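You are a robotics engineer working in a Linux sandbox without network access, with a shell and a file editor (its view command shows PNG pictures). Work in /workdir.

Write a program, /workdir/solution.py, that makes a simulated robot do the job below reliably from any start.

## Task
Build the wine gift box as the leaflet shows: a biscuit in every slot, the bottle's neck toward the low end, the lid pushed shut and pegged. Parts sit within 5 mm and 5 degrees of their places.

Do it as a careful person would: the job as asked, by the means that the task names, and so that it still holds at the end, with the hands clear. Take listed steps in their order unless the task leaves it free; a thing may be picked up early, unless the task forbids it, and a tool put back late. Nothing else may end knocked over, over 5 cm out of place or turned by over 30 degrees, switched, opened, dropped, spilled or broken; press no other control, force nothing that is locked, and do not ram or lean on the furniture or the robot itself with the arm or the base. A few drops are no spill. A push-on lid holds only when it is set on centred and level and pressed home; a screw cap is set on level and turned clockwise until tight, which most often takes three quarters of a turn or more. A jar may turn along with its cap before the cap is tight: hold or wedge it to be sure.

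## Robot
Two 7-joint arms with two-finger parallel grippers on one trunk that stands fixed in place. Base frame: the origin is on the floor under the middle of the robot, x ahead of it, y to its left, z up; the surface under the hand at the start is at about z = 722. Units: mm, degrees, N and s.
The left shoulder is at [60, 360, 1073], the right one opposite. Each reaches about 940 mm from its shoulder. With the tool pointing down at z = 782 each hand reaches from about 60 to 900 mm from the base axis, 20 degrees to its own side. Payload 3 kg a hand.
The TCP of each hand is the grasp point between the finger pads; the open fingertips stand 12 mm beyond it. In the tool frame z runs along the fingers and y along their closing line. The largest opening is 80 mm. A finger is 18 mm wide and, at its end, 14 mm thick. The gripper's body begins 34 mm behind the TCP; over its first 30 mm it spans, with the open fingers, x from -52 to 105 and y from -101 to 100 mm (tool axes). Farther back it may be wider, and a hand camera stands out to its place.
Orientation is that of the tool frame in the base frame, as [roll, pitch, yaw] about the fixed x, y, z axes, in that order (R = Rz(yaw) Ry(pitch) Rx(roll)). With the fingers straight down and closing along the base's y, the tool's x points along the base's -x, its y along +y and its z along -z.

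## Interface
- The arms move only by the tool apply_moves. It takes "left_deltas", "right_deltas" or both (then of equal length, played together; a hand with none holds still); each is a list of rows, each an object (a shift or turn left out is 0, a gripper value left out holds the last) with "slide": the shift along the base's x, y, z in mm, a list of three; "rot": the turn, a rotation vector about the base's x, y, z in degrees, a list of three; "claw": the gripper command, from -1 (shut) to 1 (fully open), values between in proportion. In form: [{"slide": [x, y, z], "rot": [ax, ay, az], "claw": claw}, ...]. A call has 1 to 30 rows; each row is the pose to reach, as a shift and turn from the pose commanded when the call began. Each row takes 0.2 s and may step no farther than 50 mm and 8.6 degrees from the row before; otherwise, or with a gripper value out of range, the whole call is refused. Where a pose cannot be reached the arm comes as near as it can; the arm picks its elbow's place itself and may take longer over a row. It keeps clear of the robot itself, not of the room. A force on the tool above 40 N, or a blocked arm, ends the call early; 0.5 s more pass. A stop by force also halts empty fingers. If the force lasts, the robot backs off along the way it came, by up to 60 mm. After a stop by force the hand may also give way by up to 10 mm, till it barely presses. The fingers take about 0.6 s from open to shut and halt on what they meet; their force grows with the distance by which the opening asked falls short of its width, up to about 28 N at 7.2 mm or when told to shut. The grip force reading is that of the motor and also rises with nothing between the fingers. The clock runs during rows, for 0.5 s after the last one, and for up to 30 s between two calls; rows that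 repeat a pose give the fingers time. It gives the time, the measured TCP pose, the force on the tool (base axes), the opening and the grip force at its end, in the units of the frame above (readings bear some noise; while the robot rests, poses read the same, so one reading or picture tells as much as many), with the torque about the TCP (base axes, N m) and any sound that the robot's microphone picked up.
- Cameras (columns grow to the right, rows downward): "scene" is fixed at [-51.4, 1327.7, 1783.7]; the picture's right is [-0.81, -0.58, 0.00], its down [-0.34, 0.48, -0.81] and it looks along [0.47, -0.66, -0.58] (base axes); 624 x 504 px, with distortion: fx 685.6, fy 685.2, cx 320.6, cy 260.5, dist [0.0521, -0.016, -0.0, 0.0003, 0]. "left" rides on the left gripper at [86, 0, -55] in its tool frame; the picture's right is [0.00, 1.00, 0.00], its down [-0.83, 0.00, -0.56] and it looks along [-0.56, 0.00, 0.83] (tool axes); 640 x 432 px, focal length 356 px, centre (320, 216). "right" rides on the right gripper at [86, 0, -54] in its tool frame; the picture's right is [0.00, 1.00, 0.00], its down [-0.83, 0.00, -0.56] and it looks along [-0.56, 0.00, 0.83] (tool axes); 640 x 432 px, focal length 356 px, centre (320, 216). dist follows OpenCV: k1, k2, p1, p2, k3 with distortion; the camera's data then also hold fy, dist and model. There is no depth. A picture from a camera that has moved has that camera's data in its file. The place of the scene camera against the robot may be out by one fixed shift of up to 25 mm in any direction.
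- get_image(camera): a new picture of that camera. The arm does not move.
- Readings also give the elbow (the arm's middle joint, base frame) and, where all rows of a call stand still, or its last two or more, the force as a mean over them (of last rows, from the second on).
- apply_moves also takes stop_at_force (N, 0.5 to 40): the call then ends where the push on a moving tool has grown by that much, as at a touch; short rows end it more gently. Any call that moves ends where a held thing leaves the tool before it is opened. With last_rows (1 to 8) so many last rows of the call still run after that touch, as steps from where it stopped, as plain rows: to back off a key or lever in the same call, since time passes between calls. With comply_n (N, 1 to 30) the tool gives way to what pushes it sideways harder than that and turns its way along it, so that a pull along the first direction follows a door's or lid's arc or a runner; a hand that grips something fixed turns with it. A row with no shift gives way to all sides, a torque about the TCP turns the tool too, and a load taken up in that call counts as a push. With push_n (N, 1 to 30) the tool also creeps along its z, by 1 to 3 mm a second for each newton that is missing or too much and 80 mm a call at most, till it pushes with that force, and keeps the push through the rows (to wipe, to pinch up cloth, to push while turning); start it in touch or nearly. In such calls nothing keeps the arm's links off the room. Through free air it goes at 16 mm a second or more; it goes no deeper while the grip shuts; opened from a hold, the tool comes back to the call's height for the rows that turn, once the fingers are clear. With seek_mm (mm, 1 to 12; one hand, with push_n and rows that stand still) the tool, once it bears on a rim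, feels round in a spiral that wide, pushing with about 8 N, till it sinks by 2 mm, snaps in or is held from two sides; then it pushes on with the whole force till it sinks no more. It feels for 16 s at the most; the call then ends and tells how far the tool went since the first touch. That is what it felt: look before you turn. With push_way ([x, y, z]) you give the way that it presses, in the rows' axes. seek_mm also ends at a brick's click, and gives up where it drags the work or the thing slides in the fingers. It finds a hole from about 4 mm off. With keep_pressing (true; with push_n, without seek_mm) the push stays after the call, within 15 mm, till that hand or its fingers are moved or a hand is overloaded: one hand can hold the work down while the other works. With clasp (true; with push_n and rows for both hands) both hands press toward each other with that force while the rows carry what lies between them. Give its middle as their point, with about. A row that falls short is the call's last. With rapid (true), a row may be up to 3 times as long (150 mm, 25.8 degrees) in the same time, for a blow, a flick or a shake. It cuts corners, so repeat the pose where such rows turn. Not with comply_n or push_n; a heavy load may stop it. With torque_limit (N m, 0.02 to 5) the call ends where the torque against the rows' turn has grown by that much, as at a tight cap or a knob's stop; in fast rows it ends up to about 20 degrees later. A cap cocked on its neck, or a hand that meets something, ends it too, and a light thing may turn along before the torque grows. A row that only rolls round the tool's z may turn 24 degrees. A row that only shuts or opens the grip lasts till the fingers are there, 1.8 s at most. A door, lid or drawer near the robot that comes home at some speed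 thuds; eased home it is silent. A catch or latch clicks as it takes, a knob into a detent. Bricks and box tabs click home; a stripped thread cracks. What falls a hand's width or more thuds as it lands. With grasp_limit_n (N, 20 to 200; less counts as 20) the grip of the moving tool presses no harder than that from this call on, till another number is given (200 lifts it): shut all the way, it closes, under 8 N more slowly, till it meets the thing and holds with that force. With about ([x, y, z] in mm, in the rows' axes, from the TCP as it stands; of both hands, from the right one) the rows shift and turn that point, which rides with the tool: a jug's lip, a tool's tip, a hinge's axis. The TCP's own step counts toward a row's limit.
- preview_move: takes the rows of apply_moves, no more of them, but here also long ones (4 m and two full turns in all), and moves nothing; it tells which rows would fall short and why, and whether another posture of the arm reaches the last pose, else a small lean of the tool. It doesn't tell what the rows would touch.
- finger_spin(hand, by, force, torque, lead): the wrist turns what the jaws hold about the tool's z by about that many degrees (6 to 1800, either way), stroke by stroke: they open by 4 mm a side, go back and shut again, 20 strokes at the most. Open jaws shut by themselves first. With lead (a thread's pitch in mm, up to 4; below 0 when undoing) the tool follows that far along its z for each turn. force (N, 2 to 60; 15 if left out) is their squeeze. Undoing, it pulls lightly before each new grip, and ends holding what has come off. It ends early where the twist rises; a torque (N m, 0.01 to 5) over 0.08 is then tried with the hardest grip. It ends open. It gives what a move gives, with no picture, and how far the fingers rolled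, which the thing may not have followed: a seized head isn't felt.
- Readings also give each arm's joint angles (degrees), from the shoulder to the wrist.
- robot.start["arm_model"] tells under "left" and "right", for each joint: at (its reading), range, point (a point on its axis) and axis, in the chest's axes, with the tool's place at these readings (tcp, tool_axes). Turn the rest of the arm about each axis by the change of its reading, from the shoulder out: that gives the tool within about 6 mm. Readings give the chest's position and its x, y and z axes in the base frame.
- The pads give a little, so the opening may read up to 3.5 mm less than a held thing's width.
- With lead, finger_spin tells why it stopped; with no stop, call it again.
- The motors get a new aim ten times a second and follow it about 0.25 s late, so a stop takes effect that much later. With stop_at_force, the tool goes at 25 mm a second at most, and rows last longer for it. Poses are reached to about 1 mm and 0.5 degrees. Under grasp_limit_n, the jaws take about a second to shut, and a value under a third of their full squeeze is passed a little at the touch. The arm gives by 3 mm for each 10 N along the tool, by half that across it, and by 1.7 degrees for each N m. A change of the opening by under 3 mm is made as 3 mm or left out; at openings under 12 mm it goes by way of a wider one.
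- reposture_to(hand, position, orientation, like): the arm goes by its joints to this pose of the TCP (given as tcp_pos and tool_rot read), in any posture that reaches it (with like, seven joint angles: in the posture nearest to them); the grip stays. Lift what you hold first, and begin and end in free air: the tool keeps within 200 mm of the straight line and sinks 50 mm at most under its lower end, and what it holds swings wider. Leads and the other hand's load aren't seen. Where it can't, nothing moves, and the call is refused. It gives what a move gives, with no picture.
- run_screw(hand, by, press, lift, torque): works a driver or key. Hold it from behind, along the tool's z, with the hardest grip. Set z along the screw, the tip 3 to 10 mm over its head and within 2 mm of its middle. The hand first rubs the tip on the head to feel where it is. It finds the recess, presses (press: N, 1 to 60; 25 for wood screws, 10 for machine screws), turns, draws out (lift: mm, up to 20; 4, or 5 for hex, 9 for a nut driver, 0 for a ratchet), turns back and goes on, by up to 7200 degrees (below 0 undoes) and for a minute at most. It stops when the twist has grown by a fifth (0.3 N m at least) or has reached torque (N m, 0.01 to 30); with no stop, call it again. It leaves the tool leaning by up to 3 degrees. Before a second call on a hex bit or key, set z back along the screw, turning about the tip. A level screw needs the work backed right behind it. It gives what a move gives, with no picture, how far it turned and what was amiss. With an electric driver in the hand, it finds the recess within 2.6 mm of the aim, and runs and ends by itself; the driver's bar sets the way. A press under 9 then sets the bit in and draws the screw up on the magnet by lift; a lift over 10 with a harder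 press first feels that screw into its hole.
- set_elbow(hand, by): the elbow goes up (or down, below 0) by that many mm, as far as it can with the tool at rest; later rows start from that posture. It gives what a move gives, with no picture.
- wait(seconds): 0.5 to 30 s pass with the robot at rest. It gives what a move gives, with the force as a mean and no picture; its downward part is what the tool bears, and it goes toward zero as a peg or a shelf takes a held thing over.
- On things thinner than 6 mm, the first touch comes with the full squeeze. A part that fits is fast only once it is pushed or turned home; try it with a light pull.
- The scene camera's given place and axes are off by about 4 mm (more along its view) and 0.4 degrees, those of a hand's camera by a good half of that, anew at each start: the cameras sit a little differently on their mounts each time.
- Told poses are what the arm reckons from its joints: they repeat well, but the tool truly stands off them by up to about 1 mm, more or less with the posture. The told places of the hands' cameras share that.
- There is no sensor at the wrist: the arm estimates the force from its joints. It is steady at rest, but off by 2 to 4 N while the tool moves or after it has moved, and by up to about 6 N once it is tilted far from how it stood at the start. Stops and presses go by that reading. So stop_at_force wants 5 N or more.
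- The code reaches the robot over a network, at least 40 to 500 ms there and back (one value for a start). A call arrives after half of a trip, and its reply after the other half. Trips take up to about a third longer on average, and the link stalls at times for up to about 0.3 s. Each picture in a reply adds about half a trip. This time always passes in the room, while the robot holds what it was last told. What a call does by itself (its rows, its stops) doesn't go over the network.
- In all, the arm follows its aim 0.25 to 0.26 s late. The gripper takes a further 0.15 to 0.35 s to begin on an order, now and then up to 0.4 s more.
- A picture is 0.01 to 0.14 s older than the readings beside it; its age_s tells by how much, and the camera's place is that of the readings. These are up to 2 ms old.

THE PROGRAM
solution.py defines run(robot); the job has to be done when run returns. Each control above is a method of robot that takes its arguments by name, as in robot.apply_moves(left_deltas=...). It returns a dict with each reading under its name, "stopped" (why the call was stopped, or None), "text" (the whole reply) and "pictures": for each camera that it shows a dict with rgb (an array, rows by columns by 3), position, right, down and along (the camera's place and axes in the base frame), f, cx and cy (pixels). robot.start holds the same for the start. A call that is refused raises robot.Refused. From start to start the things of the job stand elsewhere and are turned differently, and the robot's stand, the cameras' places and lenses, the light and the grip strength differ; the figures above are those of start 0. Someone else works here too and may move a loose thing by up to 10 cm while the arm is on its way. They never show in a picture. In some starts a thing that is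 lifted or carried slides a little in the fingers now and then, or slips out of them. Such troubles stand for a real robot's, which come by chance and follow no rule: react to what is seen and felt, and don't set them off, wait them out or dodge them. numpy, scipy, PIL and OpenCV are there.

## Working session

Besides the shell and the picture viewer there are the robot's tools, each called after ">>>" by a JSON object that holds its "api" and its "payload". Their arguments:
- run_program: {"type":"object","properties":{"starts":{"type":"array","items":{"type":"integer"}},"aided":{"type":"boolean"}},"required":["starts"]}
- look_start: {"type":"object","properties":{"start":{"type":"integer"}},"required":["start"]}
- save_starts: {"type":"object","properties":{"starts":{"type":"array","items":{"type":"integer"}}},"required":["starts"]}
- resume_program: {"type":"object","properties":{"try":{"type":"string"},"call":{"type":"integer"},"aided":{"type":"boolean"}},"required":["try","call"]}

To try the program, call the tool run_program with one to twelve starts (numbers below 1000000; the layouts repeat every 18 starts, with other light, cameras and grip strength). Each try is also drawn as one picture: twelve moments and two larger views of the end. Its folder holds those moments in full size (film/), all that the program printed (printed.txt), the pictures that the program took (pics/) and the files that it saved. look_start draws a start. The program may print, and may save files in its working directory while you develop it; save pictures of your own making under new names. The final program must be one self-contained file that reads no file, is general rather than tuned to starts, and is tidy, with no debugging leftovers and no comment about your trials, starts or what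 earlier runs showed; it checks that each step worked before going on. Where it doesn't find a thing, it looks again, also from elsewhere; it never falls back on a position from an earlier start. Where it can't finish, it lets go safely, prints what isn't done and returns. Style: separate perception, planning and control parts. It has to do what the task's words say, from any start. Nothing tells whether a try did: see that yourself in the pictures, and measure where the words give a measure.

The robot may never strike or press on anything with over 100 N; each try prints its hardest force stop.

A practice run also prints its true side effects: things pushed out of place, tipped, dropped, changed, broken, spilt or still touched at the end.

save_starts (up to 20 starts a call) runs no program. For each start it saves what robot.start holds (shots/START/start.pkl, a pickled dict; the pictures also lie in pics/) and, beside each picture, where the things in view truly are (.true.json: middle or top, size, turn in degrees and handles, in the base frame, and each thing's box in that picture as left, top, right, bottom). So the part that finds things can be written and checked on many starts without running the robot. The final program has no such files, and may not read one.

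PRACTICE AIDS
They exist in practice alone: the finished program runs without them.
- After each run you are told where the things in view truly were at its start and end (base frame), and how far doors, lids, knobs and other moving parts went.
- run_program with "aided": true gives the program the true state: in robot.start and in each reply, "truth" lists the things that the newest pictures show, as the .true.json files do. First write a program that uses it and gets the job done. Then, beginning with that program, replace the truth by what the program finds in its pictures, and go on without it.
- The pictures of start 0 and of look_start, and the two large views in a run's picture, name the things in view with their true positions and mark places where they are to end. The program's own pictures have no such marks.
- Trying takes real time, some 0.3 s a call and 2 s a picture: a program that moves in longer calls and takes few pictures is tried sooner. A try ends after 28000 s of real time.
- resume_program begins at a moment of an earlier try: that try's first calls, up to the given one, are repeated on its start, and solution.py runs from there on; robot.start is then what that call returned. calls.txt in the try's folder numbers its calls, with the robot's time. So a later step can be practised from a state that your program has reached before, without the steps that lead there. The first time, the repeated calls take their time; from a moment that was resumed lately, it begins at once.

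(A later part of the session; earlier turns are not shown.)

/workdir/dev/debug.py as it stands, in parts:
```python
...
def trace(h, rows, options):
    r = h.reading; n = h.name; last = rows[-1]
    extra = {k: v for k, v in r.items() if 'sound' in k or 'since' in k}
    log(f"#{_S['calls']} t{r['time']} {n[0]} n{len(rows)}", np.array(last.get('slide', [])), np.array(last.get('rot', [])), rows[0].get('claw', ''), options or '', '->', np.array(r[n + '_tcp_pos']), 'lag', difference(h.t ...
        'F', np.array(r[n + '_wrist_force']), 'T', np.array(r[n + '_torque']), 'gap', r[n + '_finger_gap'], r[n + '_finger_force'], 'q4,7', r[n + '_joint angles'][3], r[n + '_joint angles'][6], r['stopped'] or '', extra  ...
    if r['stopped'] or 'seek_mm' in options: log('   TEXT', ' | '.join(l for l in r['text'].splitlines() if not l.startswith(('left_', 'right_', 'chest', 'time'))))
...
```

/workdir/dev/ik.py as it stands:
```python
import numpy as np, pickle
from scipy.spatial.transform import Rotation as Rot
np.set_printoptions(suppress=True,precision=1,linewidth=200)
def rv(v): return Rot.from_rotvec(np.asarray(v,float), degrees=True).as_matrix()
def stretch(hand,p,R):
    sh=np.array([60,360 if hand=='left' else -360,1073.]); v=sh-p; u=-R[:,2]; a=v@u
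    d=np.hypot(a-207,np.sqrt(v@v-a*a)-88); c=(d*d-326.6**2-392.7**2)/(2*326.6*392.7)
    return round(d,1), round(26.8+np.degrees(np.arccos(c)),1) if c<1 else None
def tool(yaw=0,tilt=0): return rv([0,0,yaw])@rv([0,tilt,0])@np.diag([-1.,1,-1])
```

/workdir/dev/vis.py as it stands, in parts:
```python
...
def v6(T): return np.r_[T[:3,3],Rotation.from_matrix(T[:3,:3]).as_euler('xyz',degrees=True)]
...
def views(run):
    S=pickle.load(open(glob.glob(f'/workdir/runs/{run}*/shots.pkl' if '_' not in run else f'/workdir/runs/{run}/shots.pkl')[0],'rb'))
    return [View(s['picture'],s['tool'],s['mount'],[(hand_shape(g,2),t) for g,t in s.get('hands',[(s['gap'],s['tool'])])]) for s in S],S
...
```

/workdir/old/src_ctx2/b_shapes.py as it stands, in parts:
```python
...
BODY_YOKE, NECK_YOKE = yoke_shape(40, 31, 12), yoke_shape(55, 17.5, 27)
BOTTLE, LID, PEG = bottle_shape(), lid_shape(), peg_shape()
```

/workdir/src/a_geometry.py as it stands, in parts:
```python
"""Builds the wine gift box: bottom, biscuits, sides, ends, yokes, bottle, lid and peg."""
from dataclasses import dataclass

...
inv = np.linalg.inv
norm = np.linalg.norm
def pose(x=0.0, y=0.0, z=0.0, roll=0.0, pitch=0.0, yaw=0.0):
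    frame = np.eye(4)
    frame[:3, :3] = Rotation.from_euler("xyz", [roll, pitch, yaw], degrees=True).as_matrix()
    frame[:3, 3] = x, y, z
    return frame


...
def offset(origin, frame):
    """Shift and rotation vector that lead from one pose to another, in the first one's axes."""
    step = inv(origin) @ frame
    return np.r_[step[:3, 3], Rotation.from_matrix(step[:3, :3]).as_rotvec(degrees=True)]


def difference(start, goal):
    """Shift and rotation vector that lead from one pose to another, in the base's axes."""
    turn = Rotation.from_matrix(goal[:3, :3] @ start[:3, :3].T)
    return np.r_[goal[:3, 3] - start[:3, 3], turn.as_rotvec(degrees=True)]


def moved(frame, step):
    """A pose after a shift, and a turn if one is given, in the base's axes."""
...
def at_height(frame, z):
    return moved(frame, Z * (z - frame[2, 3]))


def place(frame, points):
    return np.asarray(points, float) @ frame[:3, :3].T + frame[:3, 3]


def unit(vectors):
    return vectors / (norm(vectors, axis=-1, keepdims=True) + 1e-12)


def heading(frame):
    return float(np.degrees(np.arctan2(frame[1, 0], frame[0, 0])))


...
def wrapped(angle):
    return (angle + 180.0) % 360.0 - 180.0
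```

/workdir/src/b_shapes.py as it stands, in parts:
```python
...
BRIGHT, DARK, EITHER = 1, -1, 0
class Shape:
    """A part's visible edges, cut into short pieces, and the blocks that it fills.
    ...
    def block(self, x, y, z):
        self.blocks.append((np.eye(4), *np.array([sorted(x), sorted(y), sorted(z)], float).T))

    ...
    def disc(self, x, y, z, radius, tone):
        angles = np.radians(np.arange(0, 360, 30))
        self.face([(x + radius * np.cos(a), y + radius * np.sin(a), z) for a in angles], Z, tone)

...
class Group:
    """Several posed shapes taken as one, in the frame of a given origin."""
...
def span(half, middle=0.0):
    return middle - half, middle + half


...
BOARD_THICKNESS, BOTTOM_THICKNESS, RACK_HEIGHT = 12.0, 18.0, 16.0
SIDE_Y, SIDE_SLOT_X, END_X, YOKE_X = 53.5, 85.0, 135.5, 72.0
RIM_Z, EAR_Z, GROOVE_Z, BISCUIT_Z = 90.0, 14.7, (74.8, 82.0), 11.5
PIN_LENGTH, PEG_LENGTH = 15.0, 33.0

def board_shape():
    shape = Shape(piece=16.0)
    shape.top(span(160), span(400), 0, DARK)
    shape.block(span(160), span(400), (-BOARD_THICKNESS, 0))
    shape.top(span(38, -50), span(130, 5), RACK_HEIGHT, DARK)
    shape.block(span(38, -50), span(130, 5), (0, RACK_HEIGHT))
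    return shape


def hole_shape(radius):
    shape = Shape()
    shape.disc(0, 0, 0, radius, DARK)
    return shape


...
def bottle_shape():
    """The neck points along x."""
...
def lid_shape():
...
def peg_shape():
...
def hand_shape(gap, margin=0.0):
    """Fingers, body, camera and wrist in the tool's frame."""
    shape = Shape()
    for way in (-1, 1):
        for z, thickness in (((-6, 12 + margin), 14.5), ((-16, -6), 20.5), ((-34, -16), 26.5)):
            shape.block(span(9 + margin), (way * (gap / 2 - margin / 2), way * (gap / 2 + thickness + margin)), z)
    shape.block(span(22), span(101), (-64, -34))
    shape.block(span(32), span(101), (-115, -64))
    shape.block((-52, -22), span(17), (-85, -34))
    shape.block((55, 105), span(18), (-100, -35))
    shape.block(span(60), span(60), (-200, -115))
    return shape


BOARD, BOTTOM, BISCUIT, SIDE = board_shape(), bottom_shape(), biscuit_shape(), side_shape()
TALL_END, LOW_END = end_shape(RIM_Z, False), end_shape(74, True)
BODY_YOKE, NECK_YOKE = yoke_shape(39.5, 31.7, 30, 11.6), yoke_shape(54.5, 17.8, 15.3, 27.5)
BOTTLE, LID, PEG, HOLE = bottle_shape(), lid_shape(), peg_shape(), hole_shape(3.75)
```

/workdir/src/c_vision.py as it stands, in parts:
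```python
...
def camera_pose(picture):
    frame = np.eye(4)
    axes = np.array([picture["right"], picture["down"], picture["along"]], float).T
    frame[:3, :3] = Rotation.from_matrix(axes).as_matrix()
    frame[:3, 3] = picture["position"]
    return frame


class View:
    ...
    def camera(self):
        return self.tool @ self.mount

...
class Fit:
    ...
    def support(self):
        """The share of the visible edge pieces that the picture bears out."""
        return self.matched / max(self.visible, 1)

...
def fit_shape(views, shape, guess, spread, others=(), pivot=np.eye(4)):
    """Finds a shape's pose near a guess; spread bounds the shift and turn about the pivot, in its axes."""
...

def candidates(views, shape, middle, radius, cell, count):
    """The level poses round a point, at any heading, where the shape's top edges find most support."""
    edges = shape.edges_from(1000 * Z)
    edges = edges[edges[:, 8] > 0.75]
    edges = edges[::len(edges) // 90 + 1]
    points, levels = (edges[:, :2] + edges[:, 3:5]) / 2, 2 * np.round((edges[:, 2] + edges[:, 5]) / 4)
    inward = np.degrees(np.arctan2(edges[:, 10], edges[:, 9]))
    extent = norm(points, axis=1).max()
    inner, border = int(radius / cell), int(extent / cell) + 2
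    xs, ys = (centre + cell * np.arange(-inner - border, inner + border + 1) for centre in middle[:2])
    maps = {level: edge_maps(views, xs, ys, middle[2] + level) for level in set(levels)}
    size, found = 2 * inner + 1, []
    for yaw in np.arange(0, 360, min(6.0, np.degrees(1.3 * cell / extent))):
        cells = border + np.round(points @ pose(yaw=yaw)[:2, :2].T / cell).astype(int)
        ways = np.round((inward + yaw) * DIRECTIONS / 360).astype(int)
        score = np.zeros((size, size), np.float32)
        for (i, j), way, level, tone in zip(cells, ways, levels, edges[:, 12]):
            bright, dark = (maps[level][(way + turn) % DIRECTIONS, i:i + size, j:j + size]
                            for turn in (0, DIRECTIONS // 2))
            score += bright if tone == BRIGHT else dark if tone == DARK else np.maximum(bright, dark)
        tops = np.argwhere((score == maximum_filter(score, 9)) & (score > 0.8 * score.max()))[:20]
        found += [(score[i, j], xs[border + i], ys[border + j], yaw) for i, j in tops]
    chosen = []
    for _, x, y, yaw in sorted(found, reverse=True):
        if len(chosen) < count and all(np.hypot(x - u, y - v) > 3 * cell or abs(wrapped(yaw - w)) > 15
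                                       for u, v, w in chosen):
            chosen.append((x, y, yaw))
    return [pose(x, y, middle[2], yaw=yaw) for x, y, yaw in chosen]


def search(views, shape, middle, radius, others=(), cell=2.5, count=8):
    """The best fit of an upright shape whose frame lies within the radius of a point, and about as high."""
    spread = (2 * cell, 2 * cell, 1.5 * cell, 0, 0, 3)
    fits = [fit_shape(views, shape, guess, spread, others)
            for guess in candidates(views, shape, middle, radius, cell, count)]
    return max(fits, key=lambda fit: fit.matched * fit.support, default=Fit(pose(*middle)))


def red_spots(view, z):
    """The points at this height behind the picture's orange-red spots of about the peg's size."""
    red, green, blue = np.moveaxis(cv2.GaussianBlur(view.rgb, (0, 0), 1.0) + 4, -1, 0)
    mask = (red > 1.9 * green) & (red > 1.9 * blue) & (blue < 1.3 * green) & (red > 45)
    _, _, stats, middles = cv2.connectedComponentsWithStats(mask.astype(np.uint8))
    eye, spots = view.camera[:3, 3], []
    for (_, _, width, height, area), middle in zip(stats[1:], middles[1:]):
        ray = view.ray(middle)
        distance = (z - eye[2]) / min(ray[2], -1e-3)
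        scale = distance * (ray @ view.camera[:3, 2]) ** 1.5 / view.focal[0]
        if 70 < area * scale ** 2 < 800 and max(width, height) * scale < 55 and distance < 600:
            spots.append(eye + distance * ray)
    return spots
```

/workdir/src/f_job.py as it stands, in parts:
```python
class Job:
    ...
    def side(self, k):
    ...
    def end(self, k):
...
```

View /tmp/m.png

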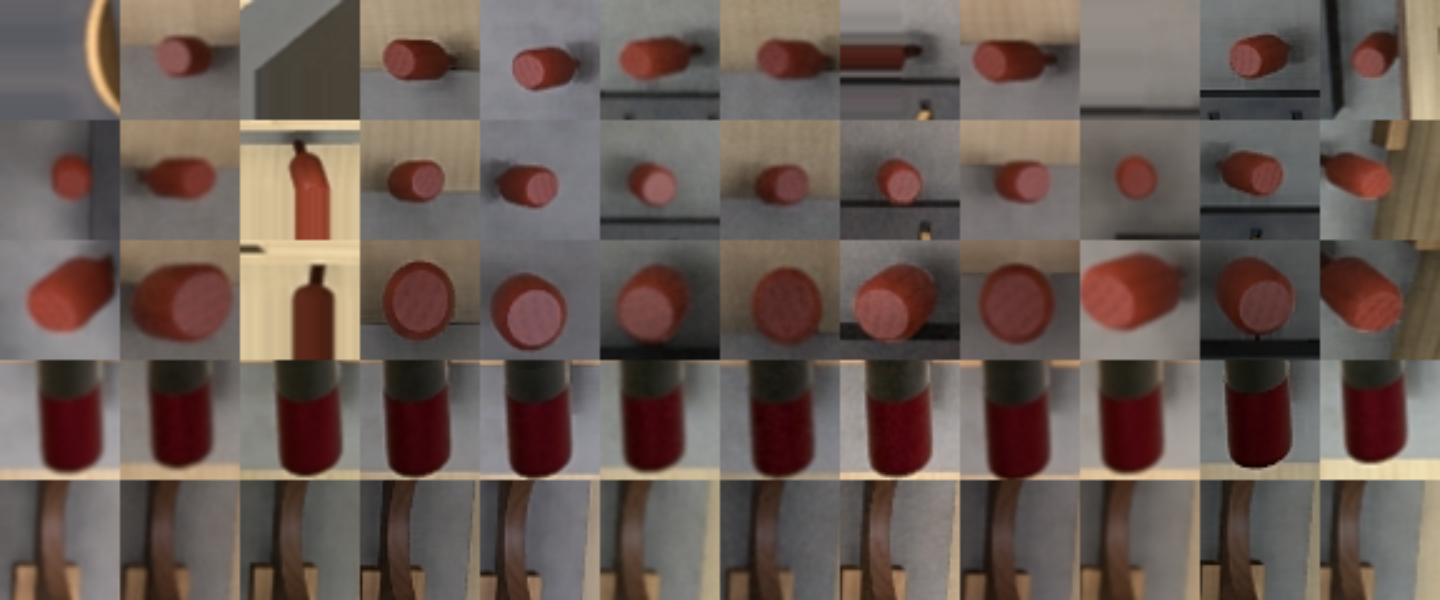

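```bash
cd /workdir && python3 - <<'EOF'
p='/workdir/src/c_vision.py'; s=open(p).read()
s=s.replace('''    mask = (red > 1.9 * green) & (red > 1.9 * blue) & (blue < 1.3 * green) & (red > 45)
    _, _, stats, middles = cv2.connectedComponentsWithStats(mask.astype(np.uint8))
    eye, spots = view.camera[:3, 3], []
    for (_, _, width, height, area), middle in zip(stats[1:], middles[1:]):
        ray = view.ray(middle)
        distance = (z - eye[2]) / min(ray[2], -1e-3)
        scale = distance * (ray @ view.camera[:3, 2]) ** 1.5 / view.focal[0]
        if 70 < area * scale ** 2 < 800 and max(width, height) * scale < 55 and distance < 600:
            spots.append(eye + distance * ray)
''','''    mask = (red > 1.45 * green) & (red > green + 25) & (red - green > 0.74 * (red - blue))
    count, labels, stats, middles = cv2.connectedComponentsWithStats(mask.astype(np.uint8))
    eye, spots = view.camera[:3, 3], []
    for label in range(1, count):
        (width, height, area), ray = stats[label, 2:], view.ray(middles[label])
        distance = (z - eye[2]) / min(ray[2], -1e-3)
        scale = distance * (ray @ view.camera[:3, 2]) ** 1.5 / view.focal[0]
        if 80 < area * scale ** 2 < 800 and max(width, height) * scale < 60 and distance < 600:
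            if np.median((red / green)[labels == label]) < 3.3:
                spots.append(eye + distance * ray)
''')
s=s.replace('''def search(views, shape, middle, radius, others=(), cell=2.5, count=8):
    """The best fit of an upright shape whose frame lies within the radius of a point, and about as high."""
    spread = (2 * cell, 2 * cell, 1.5 * cell, 0, 0, 3)
    fits = [fit_shape(views, shape, guess, spread, others)
            for guess in candidates(views, shape, middle, radius, cell, count)]
    return max(fits, key=lambda fit: fit.matched * fit.support, default=Fit(pose(*middle)))
''','''def best_fit(views, shape, guesses, spread, others=(), pivot=np.eye(4)):
    fits = [fit_shape(views, shape, guess, spread, others, pivot) for guess in guesses]
    return max(fits, key=lambda fit: fit.matched * fit.support, default=Fit(np.eye(4)))
''')
s=s.replace('''def candidates(views, shape, middle, radius, cell, count):
    """The level poses round a point, at any heading, where the shape's top edges find most support."""''','''def candidates(views, shape, middle, radius, cell, count):
    """The level poses round a point and as high as it, at any heading, where the shape's top edges fit best."""''')
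open(p,'w').write(s)
p='/workdir/src/b_shapes.py'; s=open(p).read()
s=s.replace('''    shape.block(span(38, -50), span(130, 5), (0, RACK_HEIGHT))
    return shape


def hole_shape(radius):
    shape = Shape()
    shape.disc(0, 0, 0, radius, DARK)
    return shape
''','''    shape.disc(*PEG_HOLE, RACK_HEIGHT, 3.5, DARK)
    shape.block(span(38, -50), span(130, 5), (0, RACK_HEIGHT))
    return shape
''').replace("PIN_LENGTH, PEG_LENGTH = 15.0, 33.0","PIN_LENGTH, PEG_LENGTH, PEG_HOLE = 15.0, 33.0, (-50.0, -100.0)").replace("BOTTLE, LID, PEG, HOLE = bottle_shape(), lid_shape(), peg_shape(), hole_shape(3.75)","BOTTLE, LID, PEG = bottle_shape(), lid_shape(), peg_shape()")
s=s.replace("(((-6, 12 + margin), 14.5), ((-16, -6), 20.5), ((-34, -16), 26.5))","(((-9, 12 + margin), 14.5), ((-17, -9), 21), ((-34, -17), 26.5))")
s=s.replace('''    shape.block(span(22), span(101), (-64, -34))
    shape.block(span(32), span(101), (-115, -64))
    shape.block((-52, -22), span(17), (-85, -34))
    shape.block((55, 105), span(18), (-100, -35))''','''    shape.block(span(23), span(101), (-64, -32))
    shape.block(span(32), span(101), (-115, -64))
    shape.block((-53, -23), span(18), (-85, -32))
    shape.block((55, 106), span(19), (-100, -32))''')
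open(p,'w').write(s)
EOF
cat > src/d_plan.py <<'EOF'
# ======================================================================================
# Planning: the kit, where each part belongs, and how a hand gets there
# ======================================================================================

TABLE_Z = 722.0
DOWN = pose(roll=180, yaw=180)
WRIST_YAWS = (-190.0, 100.0)
LEANS = (0, -12, 12, -25, 25, -35)


def tool_pose(x=0.0, y=0.0, z=0.0, yaw=0.0, lean=0.0):
    """Fingers down; at yaw 0 the camera is on the robot's side, and a positive lean raises it."""
    return pose(x, y, z, pitch=lean, yaw=yaw) @ DOWN


def tool_yaw(tool):
    """The tool's yaw, counted round the middle of the wrist's range."""
    return wrapped(heading(tool @ DOWN) - np.mean(WRIST_YAWS)) + np.mean(WRIST_YAWS)


def leaned(grip, lean):
    """A grip turned about the pads, with the fingertips no lower than before."""
    rise = 5 * np.cos(np.radians(lean)) + 9 * abs(np.sin(np.radians(lean))) - 5
    return moved(grip @ pose(z=7, pitch=lean) @ pose(z=-7), rise * Z)


def viewpoint(mount, target, bearing, elevation, distance):
    """The tool's pose from which its camera looks along the bearing and down at a point."""
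    tool = tool_pose(yaw=bearing, lean=elevation - 61)
    sight = pose(pitch=elevation, yaw=bearing)[:3, 0]
    return moved(tool, target - distance * sight - (tool @ mount)[:3, 3])


def headroom(points, bodies, margin):
    """How high the points are over the table and over all that stands under them, or within the margin of that."""
    room = points[:, 2].min() - TABLE_Z
    for shape, frame in bodies:
        local = place(inv(frame), points)
        for _, low, high in shape.blocks:
            over = ((local[:, :2] > low[:2] - margin) & (local[:, :2] < high[:2] + margin)).all(1)
            if over.any():
                room = min(room, local[over, 2].min() - high[2])
    return room


def crossing(start, goal):
    """Poses from one to the other that keep the wrist within its range."""
    if abs(tool_yaw(goal) - tool_yaw(start)) < 150:
        return [start, goal]
    return [start, tool_pose(*(start[:3, 3] + goal[:3, 3]) / 2, (tool_yaw(start) + tool_yaw(goal)) / 2), goal]


def route(hull, start, goal, bodies, clearance=14.0):
    """Poses that lead up, across and down, so that the hull, given in the tool's frame, passes over all bodies."""
    across = crossing(at_height(start, 0), at_height(goal, 0))
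    height = 0.0
    for first, last in zip(across, across[1:]):
        step = difference(first, last)
        for share in np.linspace(0, 1, 2 + int(norm(step[:3]) / 16 + norm(step[3:]) / 5)):
            height = max(height, clearance - headroom(place(moved(first, share * step), hull), bodies, 10.0))
    path = [start, *crossing(*(at_height(end, max(height, end[2, 3])) for end in (start, goal))), goal]
    return [frame for last, frame in zip(path, path[1:]) if norm(difference(last, frame)) > 0.01] or [goal]


@dataclass(eq=False)
class Place:
    """Where a part is put. It meets a rim or slot at each gate, a height over its final one."""
    base: "Part"
    frame: np.ndarray
    gates: tuple = ()
    release: float = 0.0        # the height at which the hand can go no deeper and lets go
    watched: bool = False       # by the other hand's camera, too


@dataclass(eq=False)
class Part:
    name: str
    shape: Shape
    home: np.ndarray            # its holder, in the board's frame
    seat: Place = None
    grip: np.ndarray = None     # the tool's pose, in the part's frame
    width: float = 0.0          # between the fingers
    turns: tuple = (0,)         # the turns about z that leave it the same
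    frame: np.ndarray = None    # where it is thought to be
    seated: bool = False

    @property
    def opening(self):
        return min(self.width + (14 if self.width < 12 else 22), 80)

    @property
    def letting_go(self):
        return self.width + (10 if self.width < 40 else 2.5)

    def alike(self, frame, other):
        """The pose that the part could as well be said to have, and that is turned least from the other."""
        return min((frame @ pose(yaw=turn) for turn in self.turns), key=lambda f: norm(offset(other, f)[3:]))


class Kit:
    def __init__(self):
        both = (0, 180)
        self.board = Part("board", BOARD, pose())
        self.bottom = box = Part("bottom", BOTTOM, pose(75, 0, BOTTOM_THICKNESS, yaw=-90), turns=both)
        slots = [pose(SIDE_SLOT_X, SIDE_Y, yaw=180), pose(END_X, yaw=90), pose(SIDE_SLOT_X, -SIDE_Y),
                 pose(-SIDE_SLOT_X, SIDE_Y, yaw=180), pose(-END_X, yaw=90), pose(-SIDE_SLOT_X, -SIDE_Y, yaw=180)]
        self.biscuits = [Part(f"biscuit {k + 1}", BISCUIT, pose(-50, 34 * k - 55, 15.5), Place(box, slot, (BISCUIT_Z,)),
                              tool_pose(z=14), 4, both) for k, slot in enumerate(slots)]
        self.sides = [Part(name, SIDE, pose(0, home), Place(box, seat, (BISCUIT_Z,), watched=True),
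                           tool_pose(0, -1.25, 80), 17.5)
                      for name, home, seat in (("far side", 250.3, pose(0, SIDE_Y, yaw=180)),
                                               ("near side", 195.3, pose(0, -SIDE_Y)))]
        self.ends = [Part(name, shape, pose(75 * way, 308), Place(box, pose(END_X * way, yaw=90), (RIM_Z, BISCUIT_Z), 0, True),
                          tool_pose(z=height), 15, both)
                     for name, shape, way, height in (("tall end", TALL_END, -1, 84), ("low end", LOW_END, 1, 68))]
        self.yokes = [Part(name, shape, pose(75 * way, 365),
                           Place(box, pose(YOKE_X * way, yaw=90), (RIM_Z, RIM_Z - EAR_Z), 59.5 - height, True),
                           tool_pose(x, 0, height), 9, both)
                      for name, shape, way, x, height in (("body yoke", BODY_YOKE, -1, -33, 41),
                                                          ("neck yoke", NECK_YOKE, 1, -28, 57))]
        self.bottle = Part("bottle", BOTTLE, pose(0, -215, 35), Place(box, pose(z=40.4), (78,), 34, True),
                           tool_pose(-42, 0, 8), 57)
        self.lid = Part("lid", LID, pose(0, -335, 14), Place(box, pose(7.7, 0, GROOVE_Z[0])), tool_pose(66, 0, 21), 18)
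        self.peg = Part("peg", PEG, pose(*PEG_HOLE, RACK_HEIGHT - PIN_LENGTH),
                        Place(box, pose(END_X, 0, GROOVE_Z[0] + 6 - PIN_LENGTH, yaw=90), (PIN_LENGTH,), watched=True),
                        tool_pose(z=31), 15.8, (0, -30, 30, -60, 60, -90, 90, -120, -150, 180))
        self.peg_holder = Place(self.board, self.peg.home, (PIN_LENGTH,))
        self.parking = [Place(self.board, pose(-45, y, -BOARD_THICKNESS)) for y in (480, 550)]
        self.order = [*self.biscuits, *self.sides, *self.ends, *self.yokes, self.bottle, self.lid, self.peg]
        self.parts = [self.board, self.bottom, *self.order]

    def as_delivered(self):
        """The board with all parts in their holders, as one shape."""
        return Group([(part.shape, part.home) for part in self.parts if part is not self.peg], np.eye(4))

    def lay_out(self, board):
        for part in self.parts[:-1]:
            part.frame = board @ part.home

    def joined(self, base):
        """A part and all that is seated on it."""
        return [base] + [part for part in self.order if part.seated and part.seat.base is base]

    def relocate(self, base, frame):
        change = frame @ inv(base.frame)
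        for part in self.joined(base):
            part.frame = change @ part.frame

    def bodies(self, *without):
        return [(part.shape, part.frame) for part in self.parts if part not in without and part.frame is not None]

    def walls(self, x, z):
        """The points of the far and the near side's inner faces at this place along the box, in the box's frame."""
        return [place(inv(self.bottom.frame) @ side.frame, (x * side.seat.frame[0, 0], 7.5, z)) for side in self.sides]

    def target(self, part, where, rise=0.0):
        """The part's pose at a height over its place; between the sides it is centred on them as they stand."""
        frame = moved(where.frame, rise * Z)
        if where is part.seat and part in (*self.ends, *self.yokes):
            far, near = self.walls(frame[0, 3], np.clip(rise + EAR_Z, 0, RIM_Z))
            frame[1, 3] = (far[1] + near[1]) / 2
            if part in self.yokes:
                frame = pose((far[0] + near[0]) / 2, *frame[1:3, 3], yaw=np.degrees(np.arctan2(*(far - near)[1::-1])))
        return where.base.frame @ frame

    def grips(self, part, where, bodies):
        """All pairs of a grip and a turn at the place with which the hand touches nothing else, the best first."""
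        taking, leaving = hand_shape(part.opening).hull(), hand_shape(part.letting_go).hull()
        goal = where.base.frame @ moved(where.frame, where.release * Z)

        def clear(tool, hull):
            return WRIST_YAWS[0] < tool_yaw(tool) < WRIST_YAWS[1] and headroom(place(tool, hull), bodies, 1.5) > 0.8

        for lean in LEANS:
            for turn, flip in product(part.turns, (0, 180) if len(part.turns) == 1 else (0,)):
                grip = pose(yaw=turn) @ leaned(part.grip @ pose(yaw=flip), lean)
                if clear(part.frame @ grip, taking):
                    for spin in part.turns:
                        if clear(goal @ pose(yaw=spin - turn) @ grip, leaving):
                            yield grip, spin - turn

    def peg_in_the_way(self):
        """Whether the peg stands so near the bottom that it hinders the work or is shut in by the finished box."""
        peg, box = self.peg, self.bottom.frame
        built = [(side.shape, moved(box @ side.seat.frame, self.pull())) for side in self.sides]
        beside = np.abs(place(inv(box), peg.frame[:3, 3])[:2]) - (143, 61)
        return beside.max() < 50 or not any(self.grips(peg, peg.seat, self.bodies(peg, self.bottle) + built))

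    def pull(self):
        """The shift that brings the bottom up to the biscuit rack, where the arm reaches all its slots."""
        return self.board.frame[:3, 0] * (52.5 - place(inv(self.board.frame), self.bottom.frame[:3, 3])[0])


EOF
cat > src/e_hand.py <<'EOF'
# ======================================================================================
# Control: one hand
# ======================================================================================

ROW_TIME, ROWS_PER_CALL = 0.2, 30
LAG_NOISE = np.array([0.8, 0.8, 1.2, 0.2, 0.2, 0.2])


class Trouble(Exception):
    """A step did not go as planned."""


class Blocked(Trouble):
    """The hand met something, or could not reach its goal."""


class Dropped(Trouble):
    """The held part left the fingers."""


class Hand:
    """Moves one hand. Its pose, tool, is the commanded one, which is steadier than the readings."""

    def __init__(self, robot, name):
        self.robot, self.name = robot, name
        self.reading = robot.start
        self.tool = self.measured
        self.mount = inv(self.tool) @ camera_pose(robot.start["pictures"][name])
        self.load = None            # the part in the fingers
        self.hold = np.eye(4)       # its pose in the tool's frame

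    @property
    def measured(self):
        return pose(*self.reading[self.name + "_tcp_pos"], *self.reading[self.name + "_tool_rot"])

    @property
    def gap(self):
        return self.reading[self.name + "_finger_gap"]

    def hull(self, gap=0.0):
        """Points on the hand and on its load, in the tool's frame."""
        points = hand_shape(max(gap, self.gap)).hull()
        return np.r_[points, place(self.hold, self.load.shape.hull())] if self.load else points

    def rows(self, frames):
        steps = [difference(self.tool, frame) for frame in frames]
        return [{"slide": step[:3].tolist(), "rot": step[3:].tolist()} for step in steps]

    def reaches(self, goals):
        """Whether the arm can follow these poses, with a little to spare."""
        rows = self.rows([moved(goal, 4 * X) for goal in goals])
        return "fall short" not in self.robot.preview_move(**{self.name + "_deltas": rows})["text"]

    def play(self, frames, gap=None, **options):
        """Runs one call through these poses; returns whether the hand got to the last."""
        rows = self.rows(frames)
        if gap is not None:
            rows[0]["claw"] = float(np.clip(gap / 40 - 1, -1, 1))
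        self.reading = self.robot.apply_moves(**{self.name + "_deltas": rows}, **options)
        stopped, step = self.reading["stopped"], difference(self.tool, frames[-1])
        arrived = not stopped and norm(difference(frames[-1], self.measured)[:3]) < 8
        if arrived:
            self.tool = frames[-1]
        elif stopped and "row's line" in stopped and norm(step[3:]) < 0.5:
            way = unit(step[:3])
            self.tool = moved(self.tool, way * (difference(self.tool, self.measured)[:3] @ way))
        else:
            self.tool = self.measured
        trace(self, rows, options)  #D
        if self.load:
            part = self.load
            part.frame = self.tool @ self.hold
            if self.gap < 0.4 * part.width or self.gap < part.width - 6:
                self.load = None
                raise Dropped(f"the {part.name} slipped out of the fingers")
        return arrived

    def follow(self, goals, speed=200.0, turn=40.0, rest=0, gap=None, **options):
        """Moves through the poses on straight lines; returns whether the hand got to the last."""
        path = [self.tool]
        for goal in goals:
            start = path[-1]
            step = difference(start, goal)
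            count = int(np.ceil(max(norm(step[:3]) / speed, norm(step[3:]) / turn, 1e-3) / ROW_TIME))
            paces = np.r_[0.3, 0.7, np.ones(count - 2), 0.7, 0.3] if count > 2 else np.ones(count)
            path += [moved(start, share * step) for share in np.cumsum(paces) / paces.sum()]
        path += path[-1:] * rest
        return all(self.play(path[first:first + ROWS_PER_CALL], gap if first == 1 else None, **options)
                   for first in range(1, len(path), ROWS_PER_CALL))

    def move(self, *goals, **options):
        """Moves through free air."""
        if not self.follow(goals, **options):
            raise Blocked(f"the {self.name} hand was stopped: {self.reading['stopped'] or 'out of reach'}")
        lag = difference(self.tool, self.measured)
        self.tool = moved(self.tool, lag - np.clip(lag, -LAG_NOISE, LAG_NOISE))
        if self.load:
            self.load.frame = self.tool @ self.hold

    def feel(self, shift, speed, force):
        """Moves slowly till the force is met; returns how far the hand stays short."""
        goal = moved(self.tool, shift)
        self.follow([goal], speed=speed, stop_at_force=force)
        return difference(self.measured, goal)[:3] @ unit(shift)

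    def open(self, gap):
        self.load = None
        self.play([self.tool], gap)

    def close_on(self, part):
        """Shuts the fingers; returns whether they hold something as wide as the part."""
        self.play([self.tool], 0.0)
        self.play([self.tool] * 2)
        if -3.6 <= self.gap - part.width <= 1.5 and self.gap > 0.45 * part.width:
            self.load, self.hold = part, inv(self.tool) @ part.frame
        return self.load is part

    def picture(self):
        return self.robot.get_image(camera=self.name)["pictures"][self.name]


EOF
sed -i 's/^from dataclasses import dataclass$/from dataclasses import dataclass\nfrom itertools import product/' src/a_geometry.py
cat > /tmp/t.py <<'EOF'
exec(open('/workdir/dev/vis.py').read()); exec(open('/workdir/src/d_plan.py').read()); exec(open('/workdir/dev/ik.py').read())
kit=Kit(); G=kit.as_delivered()
for s in (0,1,2,4,5,6,7,9,11,13,15,17):
    V,S=views(f'011_start{s}')
    t=time.time()
    C=candidates(V[:2],G,(650,150,734),350,5,3); t1=time.time()-t
    f=best_fit(V[:2],G,C,(10,10,10,0,0,2))
    peg=[x['centre'] for x in S[0]['truth']+S[1]['truth'] if 'peg' in x['name']]
    print(s,v6(C[0])[[0,1,5]],v6(f.frame)[[0,1,2,5]],f'{f.matched:.0f}/{f.visible} {t1:.1f}s {time.time()-t-t1:.1f}',peg[:1],[[tuple(p[:2].round().astype(int).tolist()) for p in red_spots(v,757)] for v in V])
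    kit.lay_out(pose(725,190,734)); kit.peg.frame=pose(*peg[0])@pose(z=-16.5); t=time.time(); print('    in way',kit.peg_in_the_way(),round(time.time()-t,1))
kit.relocate(kit.bottom,moved(kit.bottom.frame,kit.pull())); kit.sides[1].frame=kit.target(kit.sides[1],kit.parking[0]); kit.peg.frame=kit.board.frame@kit.peg.home
for p in kit.order:
    t=time.time(); out=[]
    for g,sp in kit.grips(p,p.seat,kit.bodies(p)):
        a=p.frame@g; b=kit.bottom.frame@moved(p.seat.frame,p.seat.release*Z)@pose(yaw=sp)@g
        d=[stretch('left',T[:3,3],T[:3,:3])[0] for T in (a,b)]
        out.append((round(tool_yaw(a)),round(tool_yaw(b)),round(v6(a@DOWN)[4]),*map(int,d)))
        if max(d)<708: break
    print(p.name,out,round(time.time()-t,1)); p.frame=kit.bottom.frame@p.seat.frame; p.seated=True
EOF
python3 /tmp/t.py
```

```text
0 [725. 195.   0.] [723.4 194.6 732.9   0.1] 832/1078 12.0s 2.7 [[673.0, 56.0, 750.0]] [[], [(671, 61)], [(671, 60), (837, -39)]]
    in way False 0.2
1 [725. 190.   0.] [723.6 190.6 731.5  -0.1] 852/1070 8.7s 2.7 [[569.0, 295.0, 750.0]] [[(568, 297)], [(569, 295)], [(570, 295)]]
    in way False 0.0
2 [725. 195.   0.] [723.7 193.5 734.3   0.1] 945/1082 8.0s 2.7 [[883.0, 151.0, 750.0]] [[], [(880, 155)], []]
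    in way True 0.0
4 [725. 190.   0.] [725.2 188.8 733.    0.1] 943/1057 7.9s 2.7 [[561.0, 213.0, 738.0]] [[(561, 220)], [(562, 206)], [(562, 212)]]
    in way False 0.0
5 [725. 190.   0.] [728.9 188.5 729.2   0.2] 902/1063 7.8s 2.6 [[594.0, 239.0, 750.0]] [[(597, 241)], [(596, 234)], [(597, 236)]]
    in way False 0.0
6 [725. 185.   0.] [725.6 186.7 731.1  -0.2] 832/1053 8.1s 2.6 [[619.0, 156.0, 750.0]] [[(618, 155)], [(620, 152)], [(620, 154)]]
    in way False 0.0
7 [725. 190.   0.] [727.5 191.9 731.3   0.2] 683/1078 8.0s 2.6 [[560.0, 193.0, 738.0]] [[(560, 206)], [(562, 189)], [(562, 195)]]
    in way False 0.0
9 [725. 190.   0.] [724.7 189.1 734.5   0.1] 775/1051 8.0s 2.6 [[625.0, 122.0, 750.0]] [[], [(626, 121)], [(626, 121)]]
    in way False 0.0
11 [725. 190.   0.] [724.8 189.6 736.7  -0. ] 891/1057 8.0s 2.6 [[571.0, 189.0, 750.0]] [[(571, 185)], [(572, 189)], [(572, 188), (846, -46)]]
    in way False 0.0
13 [725. 185.   0.] [722.5 187.5 734.7  -0.2] 793/1057 8.0s 2.6 [[610.0, 72.0, 750.0]] [[], [(609, 70)], [(608, 71)]]
    in way False 0.0
15 [720. 190.   0.] [722.7 189.1 731.5   0.1] 858/1072 7.7s 2.7 [[619.0, 262.0, 750.0]] [[(617, 262)], [(616, 258)], [(618, 260)]]
    in way False 0.0
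17 [720. 185.   0.] [724.7 186.4 726.2  -0.1] 962/1075 7.8s 2.7 [[681.0, 347.0, 750.0]] [[(679, 345)], [(679, 338)], [(679, 341)]]
    in way True 0.4
biscuit 1 [(0, 90, 0, 576, 730), (0, -90, 0, 576, 730), (-180, 90, 0, 576, 730), (-180, -90, 0, 576, 730), (0, 90, -12, 541, 745), (0, -90, -12, 541, 719), (-180, 90, -12, 616, 745), (-180, -90, -12, 616, 719), (0, 90, 12, 616, 719), (0, -90, 12, 616, 745), (-180, 90, 12, 541, 719), (-180, -90, 12, 541, 745), (0, -90, -25, 512, 711), (0, 90, 25, 665, 711), (0, -90, 25, 665, 765), (-180, 90, 25, 512, 711), (-180, -90, 25, 512, 765)] 0.2
biscuit 2 [(0, 0, 0, 565, 699)] 0.0
biscuit 3 [(0, -90, 0, 556, 631)] 0.0
biscuit 4 [(0, 90, 0, 548, 694)] 0.0
biscuit 5 [(0, 0, 0, 543, 638)] 0.0
biscuit 6 [(0, 90, 0, 539, 590)] 0.0
far side [(0, 90, 0, 584, 703)] 0.0
near side [(0, -90, 0, 608, 597)] 0.0
tall end [(0, 0, 0, 520, 631)] 0.0
low end [(0, 0, 0, 667, 693)] 0.0
body yoke [(0, 0, 0, 510, 605)] 0.0
neck yoke [(0, 0, 0, 654, 645)] 0.0
bottle [(0, -90, -12, 617, 635)] 0.0
lid [(0, -90, 0, 806, 670), (-180, 90, 0, 806, 670), (0, -90, -12, 774, 657), (-180, 90, -12, 843, 685), (0, -90, 12, 843, 685), (-180, 90, 12, 774, 657), (0, -90, -25, 746, 647), (-180, 90, -25, 886, 705), (0, -90, 25, 886, 705), (-180, 90, 25, 746, 647), (-180, 90, -35, 919, 721)] 0.1
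peg [(0, 0, -25, 529, 619)] 0.2
```

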